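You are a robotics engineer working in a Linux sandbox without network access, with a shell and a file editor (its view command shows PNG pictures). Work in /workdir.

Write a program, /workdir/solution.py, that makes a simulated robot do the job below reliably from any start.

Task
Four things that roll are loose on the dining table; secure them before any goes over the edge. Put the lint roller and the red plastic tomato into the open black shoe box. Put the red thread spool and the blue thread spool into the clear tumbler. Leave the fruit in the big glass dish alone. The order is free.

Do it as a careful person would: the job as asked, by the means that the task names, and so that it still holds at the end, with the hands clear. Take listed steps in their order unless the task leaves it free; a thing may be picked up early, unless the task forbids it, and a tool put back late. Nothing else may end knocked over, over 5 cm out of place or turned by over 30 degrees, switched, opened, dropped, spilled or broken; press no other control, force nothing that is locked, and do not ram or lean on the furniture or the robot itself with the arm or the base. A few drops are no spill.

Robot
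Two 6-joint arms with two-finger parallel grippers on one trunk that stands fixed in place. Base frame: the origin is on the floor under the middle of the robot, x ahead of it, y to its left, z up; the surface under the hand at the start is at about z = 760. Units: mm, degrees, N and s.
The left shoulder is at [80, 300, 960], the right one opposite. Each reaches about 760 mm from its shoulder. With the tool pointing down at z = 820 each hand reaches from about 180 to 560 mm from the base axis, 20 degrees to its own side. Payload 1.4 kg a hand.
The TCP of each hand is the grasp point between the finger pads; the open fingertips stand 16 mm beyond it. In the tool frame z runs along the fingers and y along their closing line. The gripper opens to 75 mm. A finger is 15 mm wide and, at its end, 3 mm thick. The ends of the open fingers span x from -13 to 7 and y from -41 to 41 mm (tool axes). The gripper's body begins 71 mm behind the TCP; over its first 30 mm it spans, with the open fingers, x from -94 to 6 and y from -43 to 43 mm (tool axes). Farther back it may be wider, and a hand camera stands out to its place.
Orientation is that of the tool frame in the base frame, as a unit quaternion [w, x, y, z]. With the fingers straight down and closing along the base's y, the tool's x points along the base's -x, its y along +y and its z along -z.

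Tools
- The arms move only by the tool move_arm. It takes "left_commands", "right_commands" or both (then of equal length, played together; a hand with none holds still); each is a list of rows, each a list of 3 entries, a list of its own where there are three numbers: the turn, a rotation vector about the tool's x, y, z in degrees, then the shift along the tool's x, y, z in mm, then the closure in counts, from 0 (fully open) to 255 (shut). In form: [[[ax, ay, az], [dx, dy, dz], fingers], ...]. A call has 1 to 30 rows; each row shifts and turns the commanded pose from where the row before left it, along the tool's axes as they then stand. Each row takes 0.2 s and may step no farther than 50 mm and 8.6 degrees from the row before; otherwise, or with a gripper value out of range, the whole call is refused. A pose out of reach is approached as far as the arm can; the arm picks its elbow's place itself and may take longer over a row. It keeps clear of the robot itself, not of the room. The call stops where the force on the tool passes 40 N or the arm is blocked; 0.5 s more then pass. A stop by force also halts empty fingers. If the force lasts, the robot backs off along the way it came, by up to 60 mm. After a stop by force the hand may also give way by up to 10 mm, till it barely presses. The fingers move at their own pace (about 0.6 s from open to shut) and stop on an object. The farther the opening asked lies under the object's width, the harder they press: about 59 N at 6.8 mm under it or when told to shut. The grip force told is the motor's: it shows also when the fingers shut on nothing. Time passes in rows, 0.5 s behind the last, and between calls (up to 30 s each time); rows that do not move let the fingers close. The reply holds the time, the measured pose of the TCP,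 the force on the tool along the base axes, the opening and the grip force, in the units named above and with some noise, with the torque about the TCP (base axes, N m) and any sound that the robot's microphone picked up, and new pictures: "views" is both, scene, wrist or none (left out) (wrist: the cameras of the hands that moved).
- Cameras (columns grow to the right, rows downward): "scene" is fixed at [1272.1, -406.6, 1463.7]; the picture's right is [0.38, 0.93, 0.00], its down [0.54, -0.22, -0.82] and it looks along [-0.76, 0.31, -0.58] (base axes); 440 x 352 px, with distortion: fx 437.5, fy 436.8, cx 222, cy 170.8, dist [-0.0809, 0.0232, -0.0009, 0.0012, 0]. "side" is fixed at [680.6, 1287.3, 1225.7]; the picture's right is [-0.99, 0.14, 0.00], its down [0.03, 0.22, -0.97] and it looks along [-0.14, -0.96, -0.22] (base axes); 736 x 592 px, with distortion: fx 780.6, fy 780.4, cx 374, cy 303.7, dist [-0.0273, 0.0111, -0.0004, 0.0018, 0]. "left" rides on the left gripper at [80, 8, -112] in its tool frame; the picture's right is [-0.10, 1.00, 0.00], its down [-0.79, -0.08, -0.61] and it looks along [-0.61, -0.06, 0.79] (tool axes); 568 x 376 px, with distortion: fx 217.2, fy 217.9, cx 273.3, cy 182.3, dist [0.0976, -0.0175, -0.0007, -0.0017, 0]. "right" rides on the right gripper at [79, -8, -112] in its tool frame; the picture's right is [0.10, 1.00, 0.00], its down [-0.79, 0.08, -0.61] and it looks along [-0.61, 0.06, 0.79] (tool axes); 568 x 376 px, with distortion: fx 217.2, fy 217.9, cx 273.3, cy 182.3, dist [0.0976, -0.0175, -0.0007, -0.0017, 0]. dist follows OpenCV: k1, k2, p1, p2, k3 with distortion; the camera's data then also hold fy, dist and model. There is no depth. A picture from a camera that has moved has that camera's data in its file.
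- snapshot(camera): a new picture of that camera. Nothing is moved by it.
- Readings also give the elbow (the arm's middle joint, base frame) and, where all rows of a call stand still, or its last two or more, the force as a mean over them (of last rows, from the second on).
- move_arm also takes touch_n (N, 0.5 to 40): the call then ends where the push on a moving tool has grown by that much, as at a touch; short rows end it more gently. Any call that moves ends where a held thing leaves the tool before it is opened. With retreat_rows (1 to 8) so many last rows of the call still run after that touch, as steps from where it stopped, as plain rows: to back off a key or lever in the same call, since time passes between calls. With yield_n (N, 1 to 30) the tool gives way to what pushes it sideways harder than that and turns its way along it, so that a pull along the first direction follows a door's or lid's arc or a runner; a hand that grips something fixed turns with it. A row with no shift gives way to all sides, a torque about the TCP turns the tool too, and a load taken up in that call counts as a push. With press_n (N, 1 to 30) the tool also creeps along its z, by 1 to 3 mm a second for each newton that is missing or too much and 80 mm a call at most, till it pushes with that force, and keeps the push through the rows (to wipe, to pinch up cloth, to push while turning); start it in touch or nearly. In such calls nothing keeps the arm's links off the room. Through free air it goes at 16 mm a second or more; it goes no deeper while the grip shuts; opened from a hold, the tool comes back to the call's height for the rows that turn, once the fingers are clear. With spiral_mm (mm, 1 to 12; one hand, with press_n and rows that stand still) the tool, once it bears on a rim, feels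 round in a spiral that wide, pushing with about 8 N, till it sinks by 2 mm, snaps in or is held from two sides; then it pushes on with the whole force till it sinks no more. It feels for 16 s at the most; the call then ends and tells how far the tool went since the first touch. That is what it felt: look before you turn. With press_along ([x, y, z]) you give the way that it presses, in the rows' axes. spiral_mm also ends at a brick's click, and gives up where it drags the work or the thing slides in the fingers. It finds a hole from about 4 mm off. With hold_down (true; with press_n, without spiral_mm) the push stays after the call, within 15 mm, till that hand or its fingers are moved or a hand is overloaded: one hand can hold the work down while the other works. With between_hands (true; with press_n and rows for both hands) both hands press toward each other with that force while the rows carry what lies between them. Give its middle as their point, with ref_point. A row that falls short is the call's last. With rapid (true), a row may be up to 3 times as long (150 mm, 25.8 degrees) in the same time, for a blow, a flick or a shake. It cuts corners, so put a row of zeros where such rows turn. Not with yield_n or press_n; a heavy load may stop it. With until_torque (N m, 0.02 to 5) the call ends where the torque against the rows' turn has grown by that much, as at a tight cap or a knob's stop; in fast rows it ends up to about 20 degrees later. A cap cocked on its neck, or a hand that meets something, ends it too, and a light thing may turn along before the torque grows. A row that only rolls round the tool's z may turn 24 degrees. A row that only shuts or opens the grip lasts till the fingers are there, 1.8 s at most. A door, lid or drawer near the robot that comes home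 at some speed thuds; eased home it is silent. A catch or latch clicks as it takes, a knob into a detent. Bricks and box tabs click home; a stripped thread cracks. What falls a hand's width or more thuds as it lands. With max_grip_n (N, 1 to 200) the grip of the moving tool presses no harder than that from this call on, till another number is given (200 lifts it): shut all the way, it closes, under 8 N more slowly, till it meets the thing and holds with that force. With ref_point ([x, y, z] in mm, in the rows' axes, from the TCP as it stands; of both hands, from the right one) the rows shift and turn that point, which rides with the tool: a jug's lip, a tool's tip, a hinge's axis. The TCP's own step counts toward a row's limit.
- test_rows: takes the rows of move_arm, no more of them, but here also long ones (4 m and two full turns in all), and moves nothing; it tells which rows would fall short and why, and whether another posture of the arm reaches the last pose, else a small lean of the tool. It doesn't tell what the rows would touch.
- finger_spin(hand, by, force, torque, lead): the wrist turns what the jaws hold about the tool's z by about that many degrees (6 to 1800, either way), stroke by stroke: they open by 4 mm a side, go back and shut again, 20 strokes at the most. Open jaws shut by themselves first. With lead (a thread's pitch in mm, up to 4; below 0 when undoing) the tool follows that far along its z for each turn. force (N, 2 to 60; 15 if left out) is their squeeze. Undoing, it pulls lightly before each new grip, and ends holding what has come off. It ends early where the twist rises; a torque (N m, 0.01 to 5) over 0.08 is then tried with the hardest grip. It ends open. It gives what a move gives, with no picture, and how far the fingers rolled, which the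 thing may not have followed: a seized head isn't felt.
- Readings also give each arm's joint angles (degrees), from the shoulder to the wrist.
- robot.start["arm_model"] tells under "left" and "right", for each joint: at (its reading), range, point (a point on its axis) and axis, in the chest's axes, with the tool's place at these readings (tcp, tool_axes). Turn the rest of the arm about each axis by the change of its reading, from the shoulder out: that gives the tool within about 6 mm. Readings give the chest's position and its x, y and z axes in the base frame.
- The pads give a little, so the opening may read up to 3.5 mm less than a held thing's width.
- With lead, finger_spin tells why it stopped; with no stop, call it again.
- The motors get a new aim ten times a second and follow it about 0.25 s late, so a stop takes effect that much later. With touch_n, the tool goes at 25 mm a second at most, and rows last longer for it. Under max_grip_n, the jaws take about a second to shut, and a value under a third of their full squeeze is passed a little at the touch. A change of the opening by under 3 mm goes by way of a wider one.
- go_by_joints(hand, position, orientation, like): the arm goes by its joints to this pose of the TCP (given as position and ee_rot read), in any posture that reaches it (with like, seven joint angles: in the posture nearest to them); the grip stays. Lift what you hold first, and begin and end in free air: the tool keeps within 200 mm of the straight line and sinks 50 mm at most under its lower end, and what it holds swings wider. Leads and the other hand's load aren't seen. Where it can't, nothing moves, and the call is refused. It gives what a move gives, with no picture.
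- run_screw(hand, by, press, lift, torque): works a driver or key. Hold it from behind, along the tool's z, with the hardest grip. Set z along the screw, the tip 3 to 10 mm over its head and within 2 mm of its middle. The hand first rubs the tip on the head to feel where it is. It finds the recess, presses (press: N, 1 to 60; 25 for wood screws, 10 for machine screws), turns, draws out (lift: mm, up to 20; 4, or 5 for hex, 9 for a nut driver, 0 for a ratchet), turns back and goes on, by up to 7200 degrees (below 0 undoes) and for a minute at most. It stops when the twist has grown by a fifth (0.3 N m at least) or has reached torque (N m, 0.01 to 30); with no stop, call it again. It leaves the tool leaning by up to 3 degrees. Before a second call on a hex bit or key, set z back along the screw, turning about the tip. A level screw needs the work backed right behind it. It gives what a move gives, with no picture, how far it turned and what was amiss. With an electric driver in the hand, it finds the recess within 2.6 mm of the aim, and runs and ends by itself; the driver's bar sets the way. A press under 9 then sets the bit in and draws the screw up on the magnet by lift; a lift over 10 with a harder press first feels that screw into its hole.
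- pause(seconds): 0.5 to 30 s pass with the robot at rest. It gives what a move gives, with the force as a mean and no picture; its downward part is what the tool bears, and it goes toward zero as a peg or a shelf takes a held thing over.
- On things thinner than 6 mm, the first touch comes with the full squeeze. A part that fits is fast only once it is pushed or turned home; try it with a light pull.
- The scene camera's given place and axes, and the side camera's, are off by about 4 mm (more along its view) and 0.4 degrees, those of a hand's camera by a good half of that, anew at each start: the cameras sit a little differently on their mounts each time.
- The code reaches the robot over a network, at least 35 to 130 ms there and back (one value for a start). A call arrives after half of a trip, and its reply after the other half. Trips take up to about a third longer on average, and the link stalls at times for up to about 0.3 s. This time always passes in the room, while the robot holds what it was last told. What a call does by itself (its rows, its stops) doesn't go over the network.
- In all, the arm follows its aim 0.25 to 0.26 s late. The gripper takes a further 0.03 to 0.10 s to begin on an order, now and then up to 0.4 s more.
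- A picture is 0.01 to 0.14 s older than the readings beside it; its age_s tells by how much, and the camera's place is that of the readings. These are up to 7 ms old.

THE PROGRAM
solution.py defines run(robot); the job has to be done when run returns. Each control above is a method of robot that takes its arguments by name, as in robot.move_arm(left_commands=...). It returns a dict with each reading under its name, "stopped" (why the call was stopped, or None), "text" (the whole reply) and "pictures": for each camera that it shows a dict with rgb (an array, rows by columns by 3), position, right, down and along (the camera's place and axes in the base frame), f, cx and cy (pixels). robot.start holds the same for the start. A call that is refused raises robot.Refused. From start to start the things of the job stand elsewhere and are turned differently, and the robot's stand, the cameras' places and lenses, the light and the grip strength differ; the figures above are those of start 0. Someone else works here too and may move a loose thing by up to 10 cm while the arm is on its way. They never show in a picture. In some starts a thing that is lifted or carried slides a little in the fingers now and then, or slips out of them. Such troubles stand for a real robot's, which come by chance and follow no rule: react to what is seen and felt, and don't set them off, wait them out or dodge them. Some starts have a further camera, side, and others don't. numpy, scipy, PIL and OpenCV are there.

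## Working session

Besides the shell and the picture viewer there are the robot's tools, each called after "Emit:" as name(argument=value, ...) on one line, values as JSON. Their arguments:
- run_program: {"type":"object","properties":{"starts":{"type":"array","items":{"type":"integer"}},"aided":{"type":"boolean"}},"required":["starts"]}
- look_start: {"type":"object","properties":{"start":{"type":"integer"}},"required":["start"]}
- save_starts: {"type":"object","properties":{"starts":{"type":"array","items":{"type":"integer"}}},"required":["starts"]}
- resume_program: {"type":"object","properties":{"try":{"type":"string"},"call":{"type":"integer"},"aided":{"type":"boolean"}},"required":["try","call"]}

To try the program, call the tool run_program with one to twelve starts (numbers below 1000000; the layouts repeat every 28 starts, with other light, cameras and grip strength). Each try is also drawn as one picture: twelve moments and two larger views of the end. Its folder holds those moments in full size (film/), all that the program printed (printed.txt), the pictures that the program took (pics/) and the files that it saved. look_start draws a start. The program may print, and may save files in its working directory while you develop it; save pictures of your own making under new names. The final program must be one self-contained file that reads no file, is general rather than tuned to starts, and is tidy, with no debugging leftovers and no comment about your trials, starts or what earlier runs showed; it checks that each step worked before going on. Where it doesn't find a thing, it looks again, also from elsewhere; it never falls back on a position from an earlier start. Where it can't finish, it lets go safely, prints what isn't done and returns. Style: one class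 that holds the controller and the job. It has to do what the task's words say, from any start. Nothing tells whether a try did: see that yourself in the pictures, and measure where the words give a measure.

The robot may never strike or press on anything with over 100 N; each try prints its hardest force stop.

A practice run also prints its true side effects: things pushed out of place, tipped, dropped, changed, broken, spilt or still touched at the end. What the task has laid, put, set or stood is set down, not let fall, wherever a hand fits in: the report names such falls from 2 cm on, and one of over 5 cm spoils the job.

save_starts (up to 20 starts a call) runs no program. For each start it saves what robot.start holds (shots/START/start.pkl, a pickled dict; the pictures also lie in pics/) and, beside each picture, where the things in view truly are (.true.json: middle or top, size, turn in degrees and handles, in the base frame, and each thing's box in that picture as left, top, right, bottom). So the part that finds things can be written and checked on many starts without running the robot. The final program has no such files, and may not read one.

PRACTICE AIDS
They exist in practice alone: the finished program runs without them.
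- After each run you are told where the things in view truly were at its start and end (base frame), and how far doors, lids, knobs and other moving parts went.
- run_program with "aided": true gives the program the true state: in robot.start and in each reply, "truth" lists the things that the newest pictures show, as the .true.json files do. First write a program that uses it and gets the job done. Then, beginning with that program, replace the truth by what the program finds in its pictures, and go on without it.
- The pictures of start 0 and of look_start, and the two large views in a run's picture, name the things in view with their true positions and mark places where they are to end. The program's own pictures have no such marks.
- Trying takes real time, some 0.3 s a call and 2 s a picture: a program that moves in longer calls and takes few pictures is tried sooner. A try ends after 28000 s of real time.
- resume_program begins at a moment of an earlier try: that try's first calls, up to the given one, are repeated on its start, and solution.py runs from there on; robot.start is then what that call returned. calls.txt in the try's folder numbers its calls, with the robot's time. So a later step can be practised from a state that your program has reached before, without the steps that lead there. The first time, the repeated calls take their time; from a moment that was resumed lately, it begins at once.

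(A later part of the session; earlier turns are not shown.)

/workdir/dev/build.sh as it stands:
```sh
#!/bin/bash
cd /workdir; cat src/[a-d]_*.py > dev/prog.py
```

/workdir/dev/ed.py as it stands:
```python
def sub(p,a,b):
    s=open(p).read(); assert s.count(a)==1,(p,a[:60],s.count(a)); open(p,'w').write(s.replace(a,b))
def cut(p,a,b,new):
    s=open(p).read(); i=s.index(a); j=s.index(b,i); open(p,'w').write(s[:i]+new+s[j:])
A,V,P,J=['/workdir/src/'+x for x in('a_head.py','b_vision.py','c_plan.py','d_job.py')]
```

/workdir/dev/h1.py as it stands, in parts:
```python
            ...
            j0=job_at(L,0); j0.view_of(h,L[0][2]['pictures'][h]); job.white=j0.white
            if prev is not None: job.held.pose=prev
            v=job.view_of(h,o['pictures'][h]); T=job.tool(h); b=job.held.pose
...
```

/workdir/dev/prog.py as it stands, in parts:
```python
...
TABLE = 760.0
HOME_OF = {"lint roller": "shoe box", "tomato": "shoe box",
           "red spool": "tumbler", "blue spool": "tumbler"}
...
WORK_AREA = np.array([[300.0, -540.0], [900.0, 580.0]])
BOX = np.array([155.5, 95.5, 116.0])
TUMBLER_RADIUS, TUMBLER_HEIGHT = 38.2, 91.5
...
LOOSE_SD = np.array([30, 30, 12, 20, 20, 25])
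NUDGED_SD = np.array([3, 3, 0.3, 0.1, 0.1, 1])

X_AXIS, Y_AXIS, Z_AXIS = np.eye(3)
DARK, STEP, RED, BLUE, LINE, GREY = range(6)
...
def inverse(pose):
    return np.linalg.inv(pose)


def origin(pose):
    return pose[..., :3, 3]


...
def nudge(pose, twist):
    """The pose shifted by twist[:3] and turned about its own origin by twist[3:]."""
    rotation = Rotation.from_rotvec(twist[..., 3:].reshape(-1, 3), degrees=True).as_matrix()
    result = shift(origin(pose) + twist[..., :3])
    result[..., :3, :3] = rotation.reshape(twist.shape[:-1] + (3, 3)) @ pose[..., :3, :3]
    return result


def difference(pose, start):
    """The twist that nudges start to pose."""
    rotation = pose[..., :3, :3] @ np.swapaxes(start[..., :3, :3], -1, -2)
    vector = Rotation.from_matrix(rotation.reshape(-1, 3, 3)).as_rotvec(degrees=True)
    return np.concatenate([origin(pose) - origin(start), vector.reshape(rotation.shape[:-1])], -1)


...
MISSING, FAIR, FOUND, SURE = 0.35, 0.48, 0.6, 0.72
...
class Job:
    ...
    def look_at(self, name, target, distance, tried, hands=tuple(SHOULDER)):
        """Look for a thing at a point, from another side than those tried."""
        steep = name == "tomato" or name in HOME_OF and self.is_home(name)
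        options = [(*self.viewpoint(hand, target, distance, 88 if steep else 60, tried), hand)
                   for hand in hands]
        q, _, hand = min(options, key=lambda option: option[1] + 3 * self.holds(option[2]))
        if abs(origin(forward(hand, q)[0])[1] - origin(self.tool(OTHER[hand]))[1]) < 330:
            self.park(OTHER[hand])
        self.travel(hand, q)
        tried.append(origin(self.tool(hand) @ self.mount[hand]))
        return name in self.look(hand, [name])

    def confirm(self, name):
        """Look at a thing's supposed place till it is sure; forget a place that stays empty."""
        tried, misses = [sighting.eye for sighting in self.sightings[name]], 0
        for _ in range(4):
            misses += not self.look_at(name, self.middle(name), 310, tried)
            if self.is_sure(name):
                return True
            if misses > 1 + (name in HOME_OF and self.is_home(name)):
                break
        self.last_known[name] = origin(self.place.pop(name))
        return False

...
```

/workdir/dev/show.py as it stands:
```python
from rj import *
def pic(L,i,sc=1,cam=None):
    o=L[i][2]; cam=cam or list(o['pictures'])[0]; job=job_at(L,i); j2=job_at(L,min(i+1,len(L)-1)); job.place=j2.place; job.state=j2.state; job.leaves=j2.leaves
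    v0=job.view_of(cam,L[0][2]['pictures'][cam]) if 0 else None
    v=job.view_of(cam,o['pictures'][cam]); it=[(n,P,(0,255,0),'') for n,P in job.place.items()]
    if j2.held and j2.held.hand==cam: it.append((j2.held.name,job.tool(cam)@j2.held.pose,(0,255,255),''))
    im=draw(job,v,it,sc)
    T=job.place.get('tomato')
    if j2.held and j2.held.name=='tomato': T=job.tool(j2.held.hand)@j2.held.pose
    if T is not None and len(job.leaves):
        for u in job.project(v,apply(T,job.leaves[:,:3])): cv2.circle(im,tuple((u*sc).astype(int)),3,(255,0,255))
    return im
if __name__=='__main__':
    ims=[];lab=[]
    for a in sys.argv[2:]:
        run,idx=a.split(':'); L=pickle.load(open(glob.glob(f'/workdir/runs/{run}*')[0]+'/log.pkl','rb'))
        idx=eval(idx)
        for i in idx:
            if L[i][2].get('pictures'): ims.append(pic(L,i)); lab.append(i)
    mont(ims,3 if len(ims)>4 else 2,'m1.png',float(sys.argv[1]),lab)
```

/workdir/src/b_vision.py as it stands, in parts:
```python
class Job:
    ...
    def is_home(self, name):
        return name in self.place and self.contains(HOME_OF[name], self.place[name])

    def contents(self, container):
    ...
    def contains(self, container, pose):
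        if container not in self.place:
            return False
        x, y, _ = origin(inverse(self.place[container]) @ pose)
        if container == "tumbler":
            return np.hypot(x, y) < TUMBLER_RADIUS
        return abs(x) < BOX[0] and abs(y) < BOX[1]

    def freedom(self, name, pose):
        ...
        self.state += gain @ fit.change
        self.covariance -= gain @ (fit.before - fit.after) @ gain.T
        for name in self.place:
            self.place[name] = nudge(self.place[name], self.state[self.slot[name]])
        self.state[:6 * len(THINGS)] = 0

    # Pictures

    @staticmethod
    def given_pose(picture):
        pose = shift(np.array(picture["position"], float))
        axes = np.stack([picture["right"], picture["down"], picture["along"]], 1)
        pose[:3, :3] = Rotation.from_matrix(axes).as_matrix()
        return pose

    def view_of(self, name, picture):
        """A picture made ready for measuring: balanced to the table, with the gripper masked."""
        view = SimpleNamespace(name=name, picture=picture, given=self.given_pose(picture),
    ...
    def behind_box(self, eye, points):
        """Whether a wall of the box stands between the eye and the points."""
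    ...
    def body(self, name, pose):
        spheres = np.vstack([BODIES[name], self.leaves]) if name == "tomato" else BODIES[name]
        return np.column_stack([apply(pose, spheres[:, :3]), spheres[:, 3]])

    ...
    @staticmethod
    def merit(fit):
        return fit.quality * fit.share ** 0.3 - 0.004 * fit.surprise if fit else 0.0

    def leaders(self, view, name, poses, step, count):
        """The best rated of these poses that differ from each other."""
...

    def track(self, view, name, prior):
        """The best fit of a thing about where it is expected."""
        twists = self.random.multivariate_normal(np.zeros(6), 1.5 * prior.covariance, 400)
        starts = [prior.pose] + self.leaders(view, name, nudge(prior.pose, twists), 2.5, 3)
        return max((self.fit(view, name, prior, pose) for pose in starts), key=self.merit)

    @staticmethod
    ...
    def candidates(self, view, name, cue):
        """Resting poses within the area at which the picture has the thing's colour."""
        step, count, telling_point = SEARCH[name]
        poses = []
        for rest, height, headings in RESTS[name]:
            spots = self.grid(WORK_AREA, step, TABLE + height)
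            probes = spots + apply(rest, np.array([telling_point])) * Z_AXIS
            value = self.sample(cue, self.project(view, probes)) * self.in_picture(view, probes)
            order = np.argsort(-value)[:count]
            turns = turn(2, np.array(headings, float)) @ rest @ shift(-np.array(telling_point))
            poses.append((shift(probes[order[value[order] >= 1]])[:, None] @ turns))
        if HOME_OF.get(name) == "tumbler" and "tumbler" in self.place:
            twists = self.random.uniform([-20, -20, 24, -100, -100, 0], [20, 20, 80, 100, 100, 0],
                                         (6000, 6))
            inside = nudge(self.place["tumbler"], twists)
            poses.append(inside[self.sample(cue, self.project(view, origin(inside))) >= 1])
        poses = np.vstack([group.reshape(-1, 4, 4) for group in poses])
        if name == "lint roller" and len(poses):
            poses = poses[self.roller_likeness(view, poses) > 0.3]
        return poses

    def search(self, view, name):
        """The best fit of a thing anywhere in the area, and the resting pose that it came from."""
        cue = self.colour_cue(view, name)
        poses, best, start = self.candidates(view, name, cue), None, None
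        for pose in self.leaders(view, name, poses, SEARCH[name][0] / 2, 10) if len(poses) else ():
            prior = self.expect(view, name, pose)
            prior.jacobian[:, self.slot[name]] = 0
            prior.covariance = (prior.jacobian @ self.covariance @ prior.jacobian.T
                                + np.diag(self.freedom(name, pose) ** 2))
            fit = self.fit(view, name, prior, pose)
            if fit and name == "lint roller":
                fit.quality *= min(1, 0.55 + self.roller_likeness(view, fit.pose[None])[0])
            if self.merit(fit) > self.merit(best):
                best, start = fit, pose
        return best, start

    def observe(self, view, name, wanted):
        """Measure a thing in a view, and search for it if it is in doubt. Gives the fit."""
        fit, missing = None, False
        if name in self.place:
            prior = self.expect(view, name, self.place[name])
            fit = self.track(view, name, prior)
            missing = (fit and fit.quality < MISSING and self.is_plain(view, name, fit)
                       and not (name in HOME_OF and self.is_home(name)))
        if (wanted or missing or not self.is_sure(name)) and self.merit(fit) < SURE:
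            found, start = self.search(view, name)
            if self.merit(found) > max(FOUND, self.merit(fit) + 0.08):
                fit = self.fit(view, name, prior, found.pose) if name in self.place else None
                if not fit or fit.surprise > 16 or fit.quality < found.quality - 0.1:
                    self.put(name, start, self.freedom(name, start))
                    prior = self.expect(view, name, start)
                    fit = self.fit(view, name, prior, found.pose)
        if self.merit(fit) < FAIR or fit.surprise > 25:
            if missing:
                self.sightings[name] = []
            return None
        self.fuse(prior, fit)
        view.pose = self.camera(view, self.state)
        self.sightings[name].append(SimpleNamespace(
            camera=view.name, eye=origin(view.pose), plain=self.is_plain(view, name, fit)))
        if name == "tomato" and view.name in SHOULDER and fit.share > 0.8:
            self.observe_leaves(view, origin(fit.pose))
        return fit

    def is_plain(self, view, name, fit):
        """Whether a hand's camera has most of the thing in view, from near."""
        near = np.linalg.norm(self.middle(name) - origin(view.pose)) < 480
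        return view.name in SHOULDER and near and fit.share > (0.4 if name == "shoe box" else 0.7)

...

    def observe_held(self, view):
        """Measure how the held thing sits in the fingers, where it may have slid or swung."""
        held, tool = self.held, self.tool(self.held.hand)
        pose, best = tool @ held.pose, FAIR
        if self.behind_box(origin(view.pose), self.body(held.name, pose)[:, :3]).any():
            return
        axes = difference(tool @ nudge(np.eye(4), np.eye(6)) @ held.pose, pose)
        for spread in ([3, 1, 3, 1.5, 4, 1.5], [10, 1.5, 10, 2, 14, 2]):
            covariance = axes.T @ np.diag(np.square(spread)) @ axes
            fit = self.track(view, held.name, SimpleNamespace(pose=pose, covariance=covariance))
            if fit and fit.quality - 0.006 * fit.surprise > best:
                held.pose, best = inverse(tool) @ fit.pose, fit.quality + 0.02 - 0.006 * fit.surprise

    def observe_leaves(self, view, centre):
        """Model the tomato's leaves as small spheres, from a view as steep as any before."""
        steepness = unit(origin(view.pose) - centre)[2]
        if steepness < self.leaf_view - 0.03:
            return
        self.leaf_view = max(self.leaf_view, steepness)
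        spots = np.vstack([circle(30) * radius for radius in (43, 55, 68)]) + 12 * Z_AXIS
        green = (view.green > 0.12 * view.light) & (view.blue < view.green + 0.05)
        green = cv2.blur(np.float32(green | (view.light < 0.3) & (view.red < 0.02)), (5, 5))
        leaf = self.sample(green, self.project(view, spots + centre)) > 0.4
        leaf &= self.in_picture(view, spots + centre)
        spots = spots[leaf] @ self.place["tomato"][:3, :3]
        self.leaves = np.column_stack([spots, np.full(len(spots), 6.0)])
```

```bash
cd /workdir/dev; export OMP_NUM_THREADS=1; cat > e1.py <<'E'
from ed import *
cut(V,'    def observe_held(self','    def observe_leaves','''    def observe_held(self, view):
        """Measure how the held thing sits in the fingers, where it may have slid or swung."""
        held, tool = self.held, self.tool(self.held.hand)
        pose = tool @ held.seat
        if not self.behind_box(origin(view.pose), self.body(held.name, pose)[:, :3]).any():
            axes = difference(tool @ nudge(np.eye(4), np.diag(SLIDE_SD)) @ held.seat, pose)
            fit = self.track(view, held.name, SimpleNamespace(pose=pose, covariance=axes.T @ axes))
            if self.merit(fit) > FAIR:
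                held.pose = inverse(tool) @ fit.pose

''')
sub(A,'NUDGED_SD = np.array([3, 3, 0.3, 0.1, 0.1, 1])\n','NUDGED_SD = np.array([3, 3, 0.3, 0.1, 0.1, 1])\nSLIDE_SD = np.array([4, 1, 4, 1.5, 6, 1.5])\n')
sub('h1.py','if prev is not None: job.held.pose=prev','''if prev is None: seat=job.held.pose
            else: job.held.pose=prev
            job.held.seat=seat''')
E
python3 e1.py; ./build.sh; python3 h1.py roller 00[67]; python3 h1.py tomato 007_start10 | head -10
```

```text
s/006_start0
   16 true [33.  4. 13.] was [31.  1. 10.] now [31. -0.  9.] ang -169 ['0.68/0.88/1']
   19 true [36.  1. 19.] was [31. -0.  9.] now [34. -1. 18.] ang -166 ['0.69/0.89/6']
   24 true [35. -3. 20.] was [34. -1. 18.] now [34. -1. 18.] ang -166 ['0.68/0.87/6']
s/006_start1
   102 true [28. -1.  4.] was [33.  0.  2.] now [33. -0.  2.] ang -180 ['0.64/0.81/0']
   104 true [19. -1. 11.] was [33. -0.  2.] now [32.  1.  2.] ang 180 ['0.71/0.90/0']
   106 true [27.  3.  7.] was [32.  1.  2.] now [32.  0.  3.] ang -180 ['0.68/0.86/0']
   112 true [25.  2.  8.] was [32.  0.  3.] now [32.  0.  3.] ang -180 []
/007_start10
   116 true [-24.  -1.  13.] was [-24.   0.  11.] now [-25.   0.  11.] ang -27 ['0.73/0.79/0']
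   119 true [-24.  -0.  13.] was [-25.   0.  11.] now [-26.   1.  13.] ang -27 ['0.69/0.75/1']
   126 true [-24.  -3.  13.] was [-26.   1.  13.] now [-26.   1.  13.] ang -27 []
/007_start17
   117 true [65. -0. 70.] was [61.  0. 64.] now [61.  1. 65.] ang -136 ['0.73/0.86/1']
   120 true [53. -1. 83.] was [61.  1. 65.] now [51. -1. 76.] ang -129 ['0.63/0.74/3']
   126 true [52. -1. 83.] was [51. -1. 76.] now [51. -1. 77.] ang -129 ['0.74/0.85/3']
   151 true [ 67.  -3. -41.] was [ 64.   0. -40.] now [ 66.  -2. -42.] ang 148 ['0.68/0.91/2']
   154 true [ 70.  -2. -36.] was [ 66.  -2. -42.] now [ 55.  -1. -56.] ang 138 ['0.70/0.80/5']
   157 true [ 71.  -2. -36.] was [ 55.  -1. -56.] now [ 58.  -4. -56.] ang 138 ['0.66/0.78/7']
s/007_start2
   114 true [-64.   3.  27.] was [-63.   0.  25.] now [-63.  -0.  25.] ang -21 ['0.67/0.74/0']
   117 true [-66.   1.  28.] was [-63.  -0.  25.] now [-64.   0.  25.] ang -21 ['0.72/0.78/0']
   120 true [-67.   1.  30.] was [-64.   0.  25.] now [-64.   0.  25.] ang -21 []
s/007_start3
   126 true [84.  5. -1.] was [83.  0. -3.] now [82. -1. -3.] ang 175 ['0.72/0.97/0']
   129 true [90.  3. -4.] was [82. -1. -3.] now [82.  0. -4.] ang 174 ['0.56/0.75/1']
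   134 true [93.  5. -7.] was [82.  0. -4.] now [82.  0. -4.] ang 174 []
s/007_start4
   75 true [-52.   9.  15.] was [-52.   0.  14.] now [-52.   1.  14.] ang -16 ['0.71/0.78/0']
   78 true [-49. -11.  19.] was [-52.   1.  14.] now [-53.  -0.  15.] ang -13 ['0.67/0.73/1']
   81 true [-53. -10.  17.] was [-53.  -0.  15.] now [-52.  -0.  14.] ang -16 ['0.69/0.75/0']
s/007_start7
   67 true [34. 11. 22.] was [25.  0. 15.] now [26. -0. 14.] ang -156 ['0.68/0.95/0']
   71 true [26. -9. 26.] was [26. -0. 14.] now [25. -0. 15.] ang -156 ['0.64/0.87/0']
   75 true [ 27. -13.  25.] was [25. -0. 15.] now [25. -1. 14.] ang -157 ['0.67/0.92/0']
/007_start10
   145 true [ 28. -16.  -1.] was [-5.  0.  7.] now [-7. -1.  8.] ang -83 ['0.61/0.69/1']
   149 true [ 12. -10.   3.] was [-7. -1.  8.] now [-8. -0.  8.] ang -83 ['0.60/0.66/0']
   152 true [10. -2. -0.] was [-8. -0.  8.] now [-8. -0.  8.] ang -83 ['0.60/0.65/0']
   194 true [-12.  -1.  10.] was [0. 0. 4.] now [0. 0. 4.] ang -146 []
   198 true [-1. -6.  9.] was [0. 0. 4.] now [0. 0. 4.] ang -146 ['0.41/0.51/4']
   201 true [-5. -6. 10.] was [0. 0. 4.] now [0. 0. 4.] ang -146 ['0.42/0.53/5']
   204 true [-11.  -2.   8.] was [0. 0. 4.] now [0. 0. 4.] ang -146 ['0.34/0.51/12']
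   209 true [-6. -5. 10.] was [0. 0. 4.] now [0. 0. 4.] ang -146 ['0.41/0.51/4']
   212 true [-11.  -3.   8.] was [0. 0. 4.] now [0. 0. 4.] ang -146 ['0.35/0.54/16']
```

```bash
cd /workdir/dev; export OMP_NUM_THREADS=1; cat > e1.py <<'E'
from ed import *
sub(V,'''    def merit(fit):
        return fit.quality * fit.share ** 0.3 - 0.004 * fit.surprise if fit else 0.0
''','''    def merit(fit, share_power=0.3):
        return fit.quality * fit.share ** share_power - 0.004 * fit.surprise if fit else 0.0
''')
sub(V,'def track(self, view, name, prior):','def track(self, view, name, prior, share_power=0.3):')
sub(V,'''        return max((self.fit(view, name, prior, pose) for pose in starts), key=self.merit)''','''        return max((self.fit(view, name, prior, pose) for pose in starts),
                   key=lambda fit: self.merit(fit, share_power))''')
sub(V,'''            fit = self.track(view, held.name, SimpleNamespace(pose=pose, covariance=axes.T @ axes))
            if self.merit(fit) > FAIR:''','''            prior = SimpleNamespace(pose=pose, covariance=axes.T @ axes)
            fit = self.track(view, held.name, prior, 0.05)
            if self.merit(fit) > FAIR:''')
E
python3 e1.py; ./build.sh; for i in 1 2; do python3 h1.py roller 007_start[12]; done
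```

```text
/007_start10
   116 true [-24.  -1.  13.] was [-24.   0.  11.] now [-25.   0.  11.] ang -27 ['0.73/0.79/0']
   119 true [-24.  -0.  13.] was [-25.   0.  11.] now [-26.   1.  13.] ang -27 ['0.69/0.75/1']
   126 true [-24.  -3.  13.] was [-26.   1.  13.] now [-26.   1.  13.] ang -27 []
/007_start17
   117 true [65. -0. 70.] was [61.  0. 64.] now [61.  1. 65.] ang -136 ['0.73/0.86/1']
   120 true [53. -1. 83.] was [61.  1. 65.] now [51. -1. 76.] ang -129 ['0.63/0.74/3']
   126 true [52. -1. 83.] was [51. -1. 76.] now [51. -1. 77.] ang -129 ['0.74/0.85/3']
   151 true [ 67.  -3. -41.] was [ 64.   0. -40.] now [ 66.  -2. -42.] ang 148 ['0.68/0.91/2']
   154 true [ 70.  -2. -36.] was [ 66.  -2. -42.] now [ 67.  -2. -36.] ang 151 ['0.65/0.87/2']
   157 true [ 71.  -2. -36.] was [ 67.  -2. -36.] now [ 58.  -4. -56.] ang 138 ['0.66/0.78/7']
s/007_start2
   114 true [-64.   3.  27.] was [-63.   0.  25.] now [-63.  -0.  25.] ang -21 ['0.67/0.74/0']
   117 true [-66.   1.  28.] was [-63.  -0.  25.] now [-64.   0.  25.] ang -21 ['0.72/0.78/0']
   120 true [-67.   1.  30.] was [-64.   0.  25.] now [-64.   0.  25.] ang -21 []
/007_start10
   116 true [-24.  -1.  13.] was [-24.   0.  11.] now [-25.   0.  11.] ang -27 ['0.73/0.79/0']
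   119 true [-24.  -0.  13.] was [-25.   0.  11.] now [-26.   1.  13.] ang -27 ['0.69/0.75/1']
   126 true [-24.  -3.  13.] was [-26.   1.  13.] now [-26.   1.  13.] ang -27 []
/007_start17
   117 true [65. -0. 70.] was [61.  0. 64.] now [61.  1. 65.] ang -136 ['0.73/0.86/1']
   120 true [53. -1. 83.] was [61.  1. 65.] now [51. -1. 76.] ang -129 ['0.63/0.74/3']
   126 true [52. -1. 83.] was [51. -1. 76.] now [51. -1. 77.] ang -129 ['0.74/0.85/3']
   151 true [ 67.  -3. -41.] was [ 64.   0. -40.] now [ 66.  -2. -42.] ang 148 ['0.68/0.91/2']
   154 true [ 70.  -2. -36.] was [ 66.  -2. -42.] now [ 67.  -2. -36.] ang 151 ['0.65/0.87/2']
   157 true [ 71.  -2. -36.] was [ 67.  -2. -36.] now [ 58.  -4. -56.] ang 138 ['0.66/0.78/7']
s/007_start2
   114 true [-64.   3.  27.] was [-63.   0.  25.] now [-63.  -0.  25.] ang -21 ['0.67/0.74/0']
   117 true [-66.   1.  28.] was [-63.  -0.  25.] now [-64.   0.  25.] ang -21 ['0.72/0.78/0']
   120 true [-67.   1.  30.] was [-64.   0.  25.] now [-64.   0.  25.] ang -21 []
```

```bash
cd /workdir/dev; export OMP_NUM_THREADS=1; sed -i 's/held\.seat/held.pose/g' ../src/b_vision.py; ./build.sh; python3 h1.py roller 00[67] | awk '{print $1,$2,$3,$4,$5,$6, $(NF-7),$(NF-6),$(NF-5),$(NF-4),$(NF-3),$(NF-2),$(NF-1),$NF}' 2>/dev/null | head -5;  python3 h1.py roller 00[67] | sed 's/was.*now/now/'; python3 h1.py tomato 007_start10 | tail -3
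```

```text
s/006_start0
   16 true [33.  4. 13.] now [31. -0.  9.] ang -169 ['0.68/0.88/1']
   19 true [36.  1. 19.] now [34. -1. 18.] ang -166 ['0.70/0.90/5']
   24 true [35. -3. 20.] now [34. -2. 19.] ang -166 ['0.72/0.89/0']
s/006_start1
   102 true [28. -1.  4.] now [33. -0.  2.] ang -180 ['0.64/0.81/0']
   104 true [19. -1. 11.] now [32.  1.  2.] ang 180 ['0.71/0.90/1']
   106 true [27.  3.  7.] now [32.  0.  3.] ang -180 ['0.69/0.87/0']
   112 true [25.  2.  8.] now [32.  0.  3.] ang -180 []
/007_start10
   116 true [-24.  -1.  13.] now [-25.   0.  11.] ang -27 ['0.73/0.79/0']
   119 true [-24.  -0.  13.] now [-28.  -0.   1.] ang -24 ['0.68/0.77/5']
   126 true [-24.  -3.  13.] now [-28.  -0.   1.] ang -24 []
/007_start17
   117 true [65. -0. 70.] now [61.  1. 65.] ang -136 ['0.73/0.86/1']
   120 true [53. -1. 83.] now [51. -1. 77.] ang -129 ['0.66/0.77/3']
   126 true [52. -1. 83.] now [50. -1. 78.] ang -129 ['0.75/0.84/0']
   151 true [ 67.  -3. -41.] now [ 66.  -2. -42.] ang 148 ['0.68/0.91/2']
   154 true [ 70.  -2. -36.] now [ 68.  -2. -36.] ang 151 ['0.66/0.88/1']
   157 true [ 71.  -2. -36.] now [ 68.  -2. -36.] ang 151 ['0.67/0.90/0']
s/007_start2
   114 true [-64.   3.  27.] now [-63.  -0.  25.] ang -21 ['0.67/0.74/0']
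   117 true [-66.   1.  28.] now [-64.   0.  25.] ang -21 ['0.72/0.78/0']
   120 true [-67.   1.  30.] now [-65.   0.  28.] ang -31 ['0.74/0.92/9']
s/007_start3
   126 true [84.  5. -1.] now [82. -1. -3.] ang 175 ['0.72/0.97/0']
   129 true [90.  3. -4.] now [80.  1.  1.] ang -179 ['0.59/0.81/3']
   134 true [93.  5. -7.] now [80.  1.  1.] ang -179 []
s/007_start4
   75 true [-52.   9.  15.] now [-52.   1.  14.] ang -16 ['0.71/0.78/0']
   78 true [-49. -11.  19.] now [-53.  -0.  15.] ang -13 ['0.68/0.74/1']
   81 true [-53. -10.  17.] now [-53.   0.  15.] ang -11 ['0.68/0.77/1']
s/007_start7
   67 true [34. 11. 22.] now [26. -0. 14.] ang -156 ['0.68/0.95/0']
   71 true [26. -9. 26.] now [25. -0. 14.] ang -156 ['0.65/0.89/0']
   75 true [ 27. -13.  25.] now [25. -1. 14.] ang -156 ['0.67/0.92/0']
   246 true [-10.  -5.   4.] was [0. 0. 4.] now [0. 0. 4.] ang -146 ['0.30/0.41/8']
   251 true [-9. -5.  5.] was [0. 0. 4.] now [0. 0. 4.] ang -146 ['0.47/0.58/5']
   258 true [-11.  -4.   3.] was [0. 0. 4.] now [0. 0. 4.] ang -146 ['0.41/0.53/8']
```

```bash
cd /workdir/dev; export OMP_NUM_THREADS=1; cat > e1.py <<'E'
from ed import *
sub(V,'''    def merit(fit, share_power=0.3):
        return fit.quality * fit.share ** share_power - 0.004 * fit.surprise if fit else 0.0
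''','''    def merit(fit):
        return fit.quality * fit.share ** 0.3 - 0.004 * fit.surprise if fit else 0.0
''')
cut(V,'    def track(self','    @staticmethod\n    def colour_cue','''    def track(self, view, name, prior):
        """The best fit of a thing about where it is expected."""
        twists = self.random.multivariate_normal(np.zeros(6), 1.5 * prior.covariance, 400)
        starts = [prior.pose] + self.leaders(view, name, nudge(prior.pose, twists), 2.5, 3)
        fits = [self.fit(view, name, prior, pose) for pose in starts]
        if self.held and self.held.name == name:
            return max(fits, key=lambda fit: fit.quality - 0.01 * fit.surprise if fit else 0)
        return max(fits, key=self.merit)

''')
cut(V,'    def observe_held(self','    def observe_leaves','''    def observe_held(self, view):
        """Measure how the held thing sits in the fingers, unless it is in the box's shade."""
        held, tool = self.held, self.tool(self.held.hand)
        pose = tool @ held.pose
        if self.contains("shoe box", pose) and pose[2, 3] < TABLE + BOX[2] + 25:
            return
        axes = difference(tool @ nudge(np.eye(4), np.diag(SLIDE_SD)) @ held.pose, pose)
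        fit = self.track(view, held.name, SimpleNamespace(pose=pose, covariance=axes.T @ axes))
        if self.merit(fit) > FAIR:
            held.pose = inverse(tool) @ fit.pose

''')
# contains for many poses; search only in the container for a thing believed there
sub(V,'''        x, y, _ = origin(inverse(self.place[container]) @ pose)
        if container == "tumbler":
            return np.hypot(x, y) < TUMBLER_RADIUS
        return abs(x) < BOX[0] and abs(y) < BOX[1]
''','''        x, y, _ = np.abs(origin(inverse(self.place[container]) @ pose)).T
        if container == "tumbler":
            return np.hypot(x, y) < TUMBLER_RADIUS
        return (x < BOX[0]) & (y < BOX[1])
''')
sub(V,'''        return name in self.place and self.contains(HOME_OF[name], self.place[name])
''','''        return (name in HOME_OF and name in self.place
                and self.contains(HOME_OF[name], self.place[name]))
''')
sub(V,'''        if name == "lint roller" and len(poses):
            poses = poses[''','''        if self.is_home(name):
            poses = poses[self.contains(HOME_OF[name], poses)]
        if name == "lint roller" and len(poses):
            poses = poses[''')
sub(V,'''            missing = (fit and fit.quality < MISSING and self.is_plain(view, name, fit)
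                       and not (name in HOME_OF and self.is_home(name)))''','''            missing = (fit and fit.quality < MISSING and self.is_plain(view, name, fit)
                       and not self.is_home(name))''')
sub(V,'''            if self.merit(fit) > self.merit(best):
                best, start = fit, pose''','''            if self.merit(fit) > self.merit(best) and fit.pose[0, 3] > WORK_AREA[0, 0]:
                best, start = fit, pose''')
sub(V,'for radius in (43, 55, 68)','for radius in (43, 58, 73)')
sub(J,'''        steep = name == "tomato" or name in HOME_OF and self.is_home(name)
''','''        steep = name == "tomato" or name == "lint roller" and self.is_home(name)
''')
sub(J,'''misses > 1 + (name in HOME_OF and self.is_home(name))''','misses > 1 + self.is_home(name)')
E
python3 e1.py; ./build.sh; python3 h1.py roller 007 | sed 's/was.*now/now/' | head -22; python3 show.py 1.0 "007_start10:[73,104,105]" "007_start17:[32,72]" "007_start2:[38,70]" "007_start4:[31,59]" 2>/dev/null; grep -E "observe (left|right) (red|blue)" ../runs/007_start{10,17,2,4}/events.txt | grep -v "at\[.* 78[0-2]\.[0-9]\]" | cut -c12-140 | head -50
```

```text
/007_start10
   116 true [-24.  -1.  13.] now [-25.   0.  11.] ang -27 ['0.73/0.79/0']
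   119 true [-24.  -0.  13.] now [-26.   1.  13.] ang -27 ['0.69/0.75/1']
   126 true [-24.  -3.  13.] now [-26.   1.  13.] ang -27 []
/007_start17
   117 true [65. -0. 70.] now [61.  1. 65.] ang -136 ['0.73/0.86/1']
   120 true [53. -1. 83.] now [51. -1. 77.] ang -129 ['0.66/0.77/3']
   126 true [52. -1. 83.] now [50. -1. 78.] ang -129 ['0.75/0.84/0']
   151 true [ 67.  -3. -41.] now [ 66.  -2. -42.] ang 148 ['0.68/0.91/2']
   154 true [ 70.  -2. -36.] now [ 68.  -2. -36.] ang 151 ['0.66/0.88/1']
   157 true [ 71.  -2. -36.] now [ 68.  -2. -36.] ang 151 []
s/007_start2
   114 true [-64.   3.  27.] now [-63.  -0.  25.] ang -21 ['0.67/0.74/0']
   117 true [-66.   1.  28.] now [-64.   0.  25.] ang -21 ['0.72/0.78/0']
   120 true [-67.   1.  30.] now [-64.   0.  25.] ang -21 []
s/007_start3
   126 true [84.  5. -1.] now [82. -1. -3.] ang 175 ['0.72/0.97/0']
   129 true [90.  3. -4.] now [82.  0. -3.] ang 175 ['0.59/0.80/1']
   134 true [93.  5. -7.] now [82.  0. -3.] ang 175 []
s/007_start4
   75 true [-52.   9.  15.] now [-52.   1.  14.] ang -16 ['0.71/0.78/0']
   78 true [-49. -11.  19.] now [-53.  -0.  15.] ang -13 ['0.68/0.74/1']
_start10/events.txt:[18] observe right red spool w1 none 0.0s
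_start10/events.txt:[23] observe right red spool w1 none 0.2s
_start10/events.txt:[28] observe right red spool w1 none 0.1s
_start10/events.txt:[33] observe right red spool w1 none 0.2s
_start10/events.txt:[38] observe right red spool w1 none 0.0s
_start10/events.txt:[43] observe right red spool w1 none 0.1s
_start10/events.txt:[48] observe right red spool w1 none 0.1s
_start10/events.txt:[74] observe right red spool w1 q0.88 sh1.00 su1 ch[-0.4 -2.9 -0.5] at[ 600.9 -255.4  787. ] 0.2s
_start10/events.txt:[77] observe right red spool w1 q0.87 sh1.00 su1 ch[ 0.3  0.4 -3.3] at[ 601.4 -254.3  785.7] 0.0s
_start10/events.txt:[80] observe right red spool w0 q0.86 sh1.00 su2 ch[-0.7  1.4  1.5] at[ 601.6 -254.3  786.9] 0.0s
_start10/events.txt:[80] observe right blue spool w1 q0.94 sh1.00 su2 ch[ 2.2  4.9 -0.5] at[ 589.2 -407.6  782. ] 0.0s
_start10/events.txt:[93] observe right red spool w0 q0.77 sh0.84 su1 ch[-0.5  1.4  0.7] at[ 601.5 -254.3  787. ] 0.0s
_start10/events.txt:[96] observe right red spool w0 q0.87 sh1.00 su2 ch[ 2.8  0.4 -2.6] at[ 602.1 -253.9  786.9] 0.0s
_start10/events.txt:[99] observe right red spool w0 q0.78 sh0.88 su0 ch[ 1.   0.5 -1.3] at[ 602.4 -253.7  786.7] 0.0s
_start10/events.txt:[105] observe right red spool w0 q0.73 sh0.64 su0 ch[ 0.8 -2.9  0.5] at[ 603.3 -256.5  786.9] 0.0s
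_start10/events.txt:[105] observe right blue spool w1 q0.75 sh0.97 su2 ch[2.5 4.8 1.3] at[ 596.8 -244.3  794. ] 0.0s
_start10/events.txt:[181] observe left blue spool w0 q0.58 sh1.00 su1 ch[-1.7  1.1  2.2] at[ 594.8 -239.8  795.5] 0.0s
_start10/events.txt:[204] observe left blue spool w0 q0.52 sh1.00 su4 ch[ 0.7 -0.7  4.9] at[ 594.1 -240.3  798.3] 0.0s
_start10/events.txt:[224] observe left blue spool w0 q0.56 sh1.00 su3 ch[2.2 0.2 2. ] at[ 593.8 -240.2  798.9] 0.0s
_start10/events.txt:[229] observe left red spool w0 q0.76 sh0.39 su0 ch[-0.   0.2 -0.3] at[ 602.9 -252.4  785.6] 0.0s
_start10/events.txt:[239] observe left blue spool w0 q0.50 sh1.00 su2 ch[ 2.3 -0.4  1.6] at[ 593.5 -240.4  799.6] 0.0s
_start10/events.txt:[251] observe left red spool w0 q0.65 sh0.39 su0 ch[0.7 0.9 0.4] at[ 603.  -252.9  785.7] 0.0s
_start10/events.txt:[251] observe left blue spool w0 q0.53 sh1.00 su2 ch[ 1.4 -2.5  1.2] at[ 593.4 -241.1  800.1] 0.0s
_start17/events.txt:[33] observe right red spool w1 q0.75 sh1.00 su0 ch[-6.7  1.9  5.5] at[ 521.7 -374.2  778.7] 0.3s
_start17/events.txt:[52] observe right red spool w0 q0.59 sh0.96 su2 ch[-0.2 -3.8 -4.1] at[ 521.9 -373.2  781. ] 0.0s
_start17/events.txt:[56] observe right red spool w0 q0.96 sh0.35 su2 ch[ 0.6 -2.   0.9] at[ 521.4 -373.3  781. ] 0.0s
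_start17/events.txt:[68] observe right red spool w0 q0.73 sh1.00 su2 ch[-0.5  0.9  1.5] at[ 520.7 -371.9  783. ] 0.0s
_start17/events.txt:[73] observe right red spool w0 q0.61 sh0.79 su3 ch[ -3.7 -11.8   5.5] at[ 517.8 -382.2  785.2] 0.0s
_start17/events.txt:[73] observe right blue spool w1 q0.87 sh1.00 su1 ch[ 3.4 -2.2 -7.7] at[ 511.9 -374.8  809.2] 0.2s
_start17/events.txt:[76] observe right red spool w0 q0.88 sh0.57 su0 ch[ 1.6  0.2 -2.8] at[ 519.1 -381.5  784.2] 0.0s
_start17/events.txt:[76] observe right blue spool w1 q0.94 sh1.00 su2 ch[ 1.7  2.9 -2.2] at[ 516.5 -368.8  798.8] 0.0s
_start2/events.txt:[3] observe right red spool w0 q0.80 sh0.42 su0 ch[-1.3 -1.5  0.3] at[ 446.5 -327.6  782. ] 0.0s
_start2/events.txt:[6] observe right red spool w0 q0.78 sh1.00 su1 ch[ 0.6 -0.8 -1.4] at[ 446.6 -327.8  782. ] 0.0s
_start2/events.txt:[40] observe right red spool w1 q0.68 sh1.00 su3 ch[ 6.5 -1.9  4.1] at[ 522.  -219.9  795.7] 0.2s
_start2/events.txt:[40] observe right blue spool w0 q0.93 sh1.00 su1 ch[ 0.4 -0.7 -1.2] at[ 576.5 -359.7  781. ] 0.0s
_start2/events.txt:[46] observe right blue spool w1 none 0.0s
_start2/events.txt:[63] observe right red spool w0 q0.53 sh1.00 su4 ch[ 1.3 -3.1  0.5] at[ 521.9 -221.3  797. ] 0.0s
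_start2/events.txt:[66] observe right red spool w0 q0.52 sh1.00 su3 ch[ 0.6 -2.1  1.7] at[ 522.4 -221.7  797.1] 0.0s
_start2/events.txt:[71] observe right red spool w0 q0.51 sh1.00 su2 ch[  3.3 -10.9   2.4] at[ 526.2 -231.7  798.1] 0.0s
_start2/events.txt:[71] observe right blue spool w1 q0.85 sh1.00 su2 ch[  7.4   5.8 -16.8] at[ 517.  -223.9  806.5] 0.2s
_start2/events.txt:[74] observe right red spool w0 q0.74 sh0.76 su2 ch[ 2.8  2.5 -7.1] at[ 528.2 -230.   794.7] 0.0s
_start2/events.txt:[74] observe right blue spool w1 q0.97 sh1.00 su2 ch[ 0.3  2.1 -1.5] at[ 520.  -217.5  797.3] 0.0s
_start4/events.txt:[33] observe right red spool w1 q0.94 sh1.00 su0 ch[-4.9  2.2  6.7] at[ 655.6 -249.9  779.9] 0.3s
_start4/events.txt:[42] observe right blue spool w1 q0.89 sh1.00 su1 ch[0.1 0.6 2.4] at[ 438.7 -211.3  782. ] 0.0s
_start4/events.txt:[52] observe right red spool w0 q0.89 sh0.94 su1 ch[ 1.8  0.5 -2.5] at[ 652.6 -250.4  783. ] 0.0s
_start4/events.txt:[55] observe right red spool w0 q0.94 sh1.00 su1 ch[ 0.8 -0.5  1.2] at[ 652.9 -250.3  783.3] 0.0s
_start4/events.txt:[60] observe right red spool w0 q0.85 sh0.68 su0 ch[3.3 0.1 0.2] at[ 655.9 -250.2  783.5] 0.0s
_start4/events.txt:[60] observe right blue spool w1 q0.93 sh0.97 su0 ch[-6.   4.1  0.9] at[ 630.4 -264.6  808.2] 0.2s
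_start4/events.txt:[63] observe right red spool w0 q0.81 sh0.67 su1 ch[ 0.1 -0.1 -3.7] at[ 655.4 -250.9  783.9] 0.0s
_start4/events.txt:[63] observe right blue spool w1 q0.96 sh1.00 su3 ch[ 4.4 -2.  -0.2] at[ 640.5 -268.4  797.6] 0.0s
```

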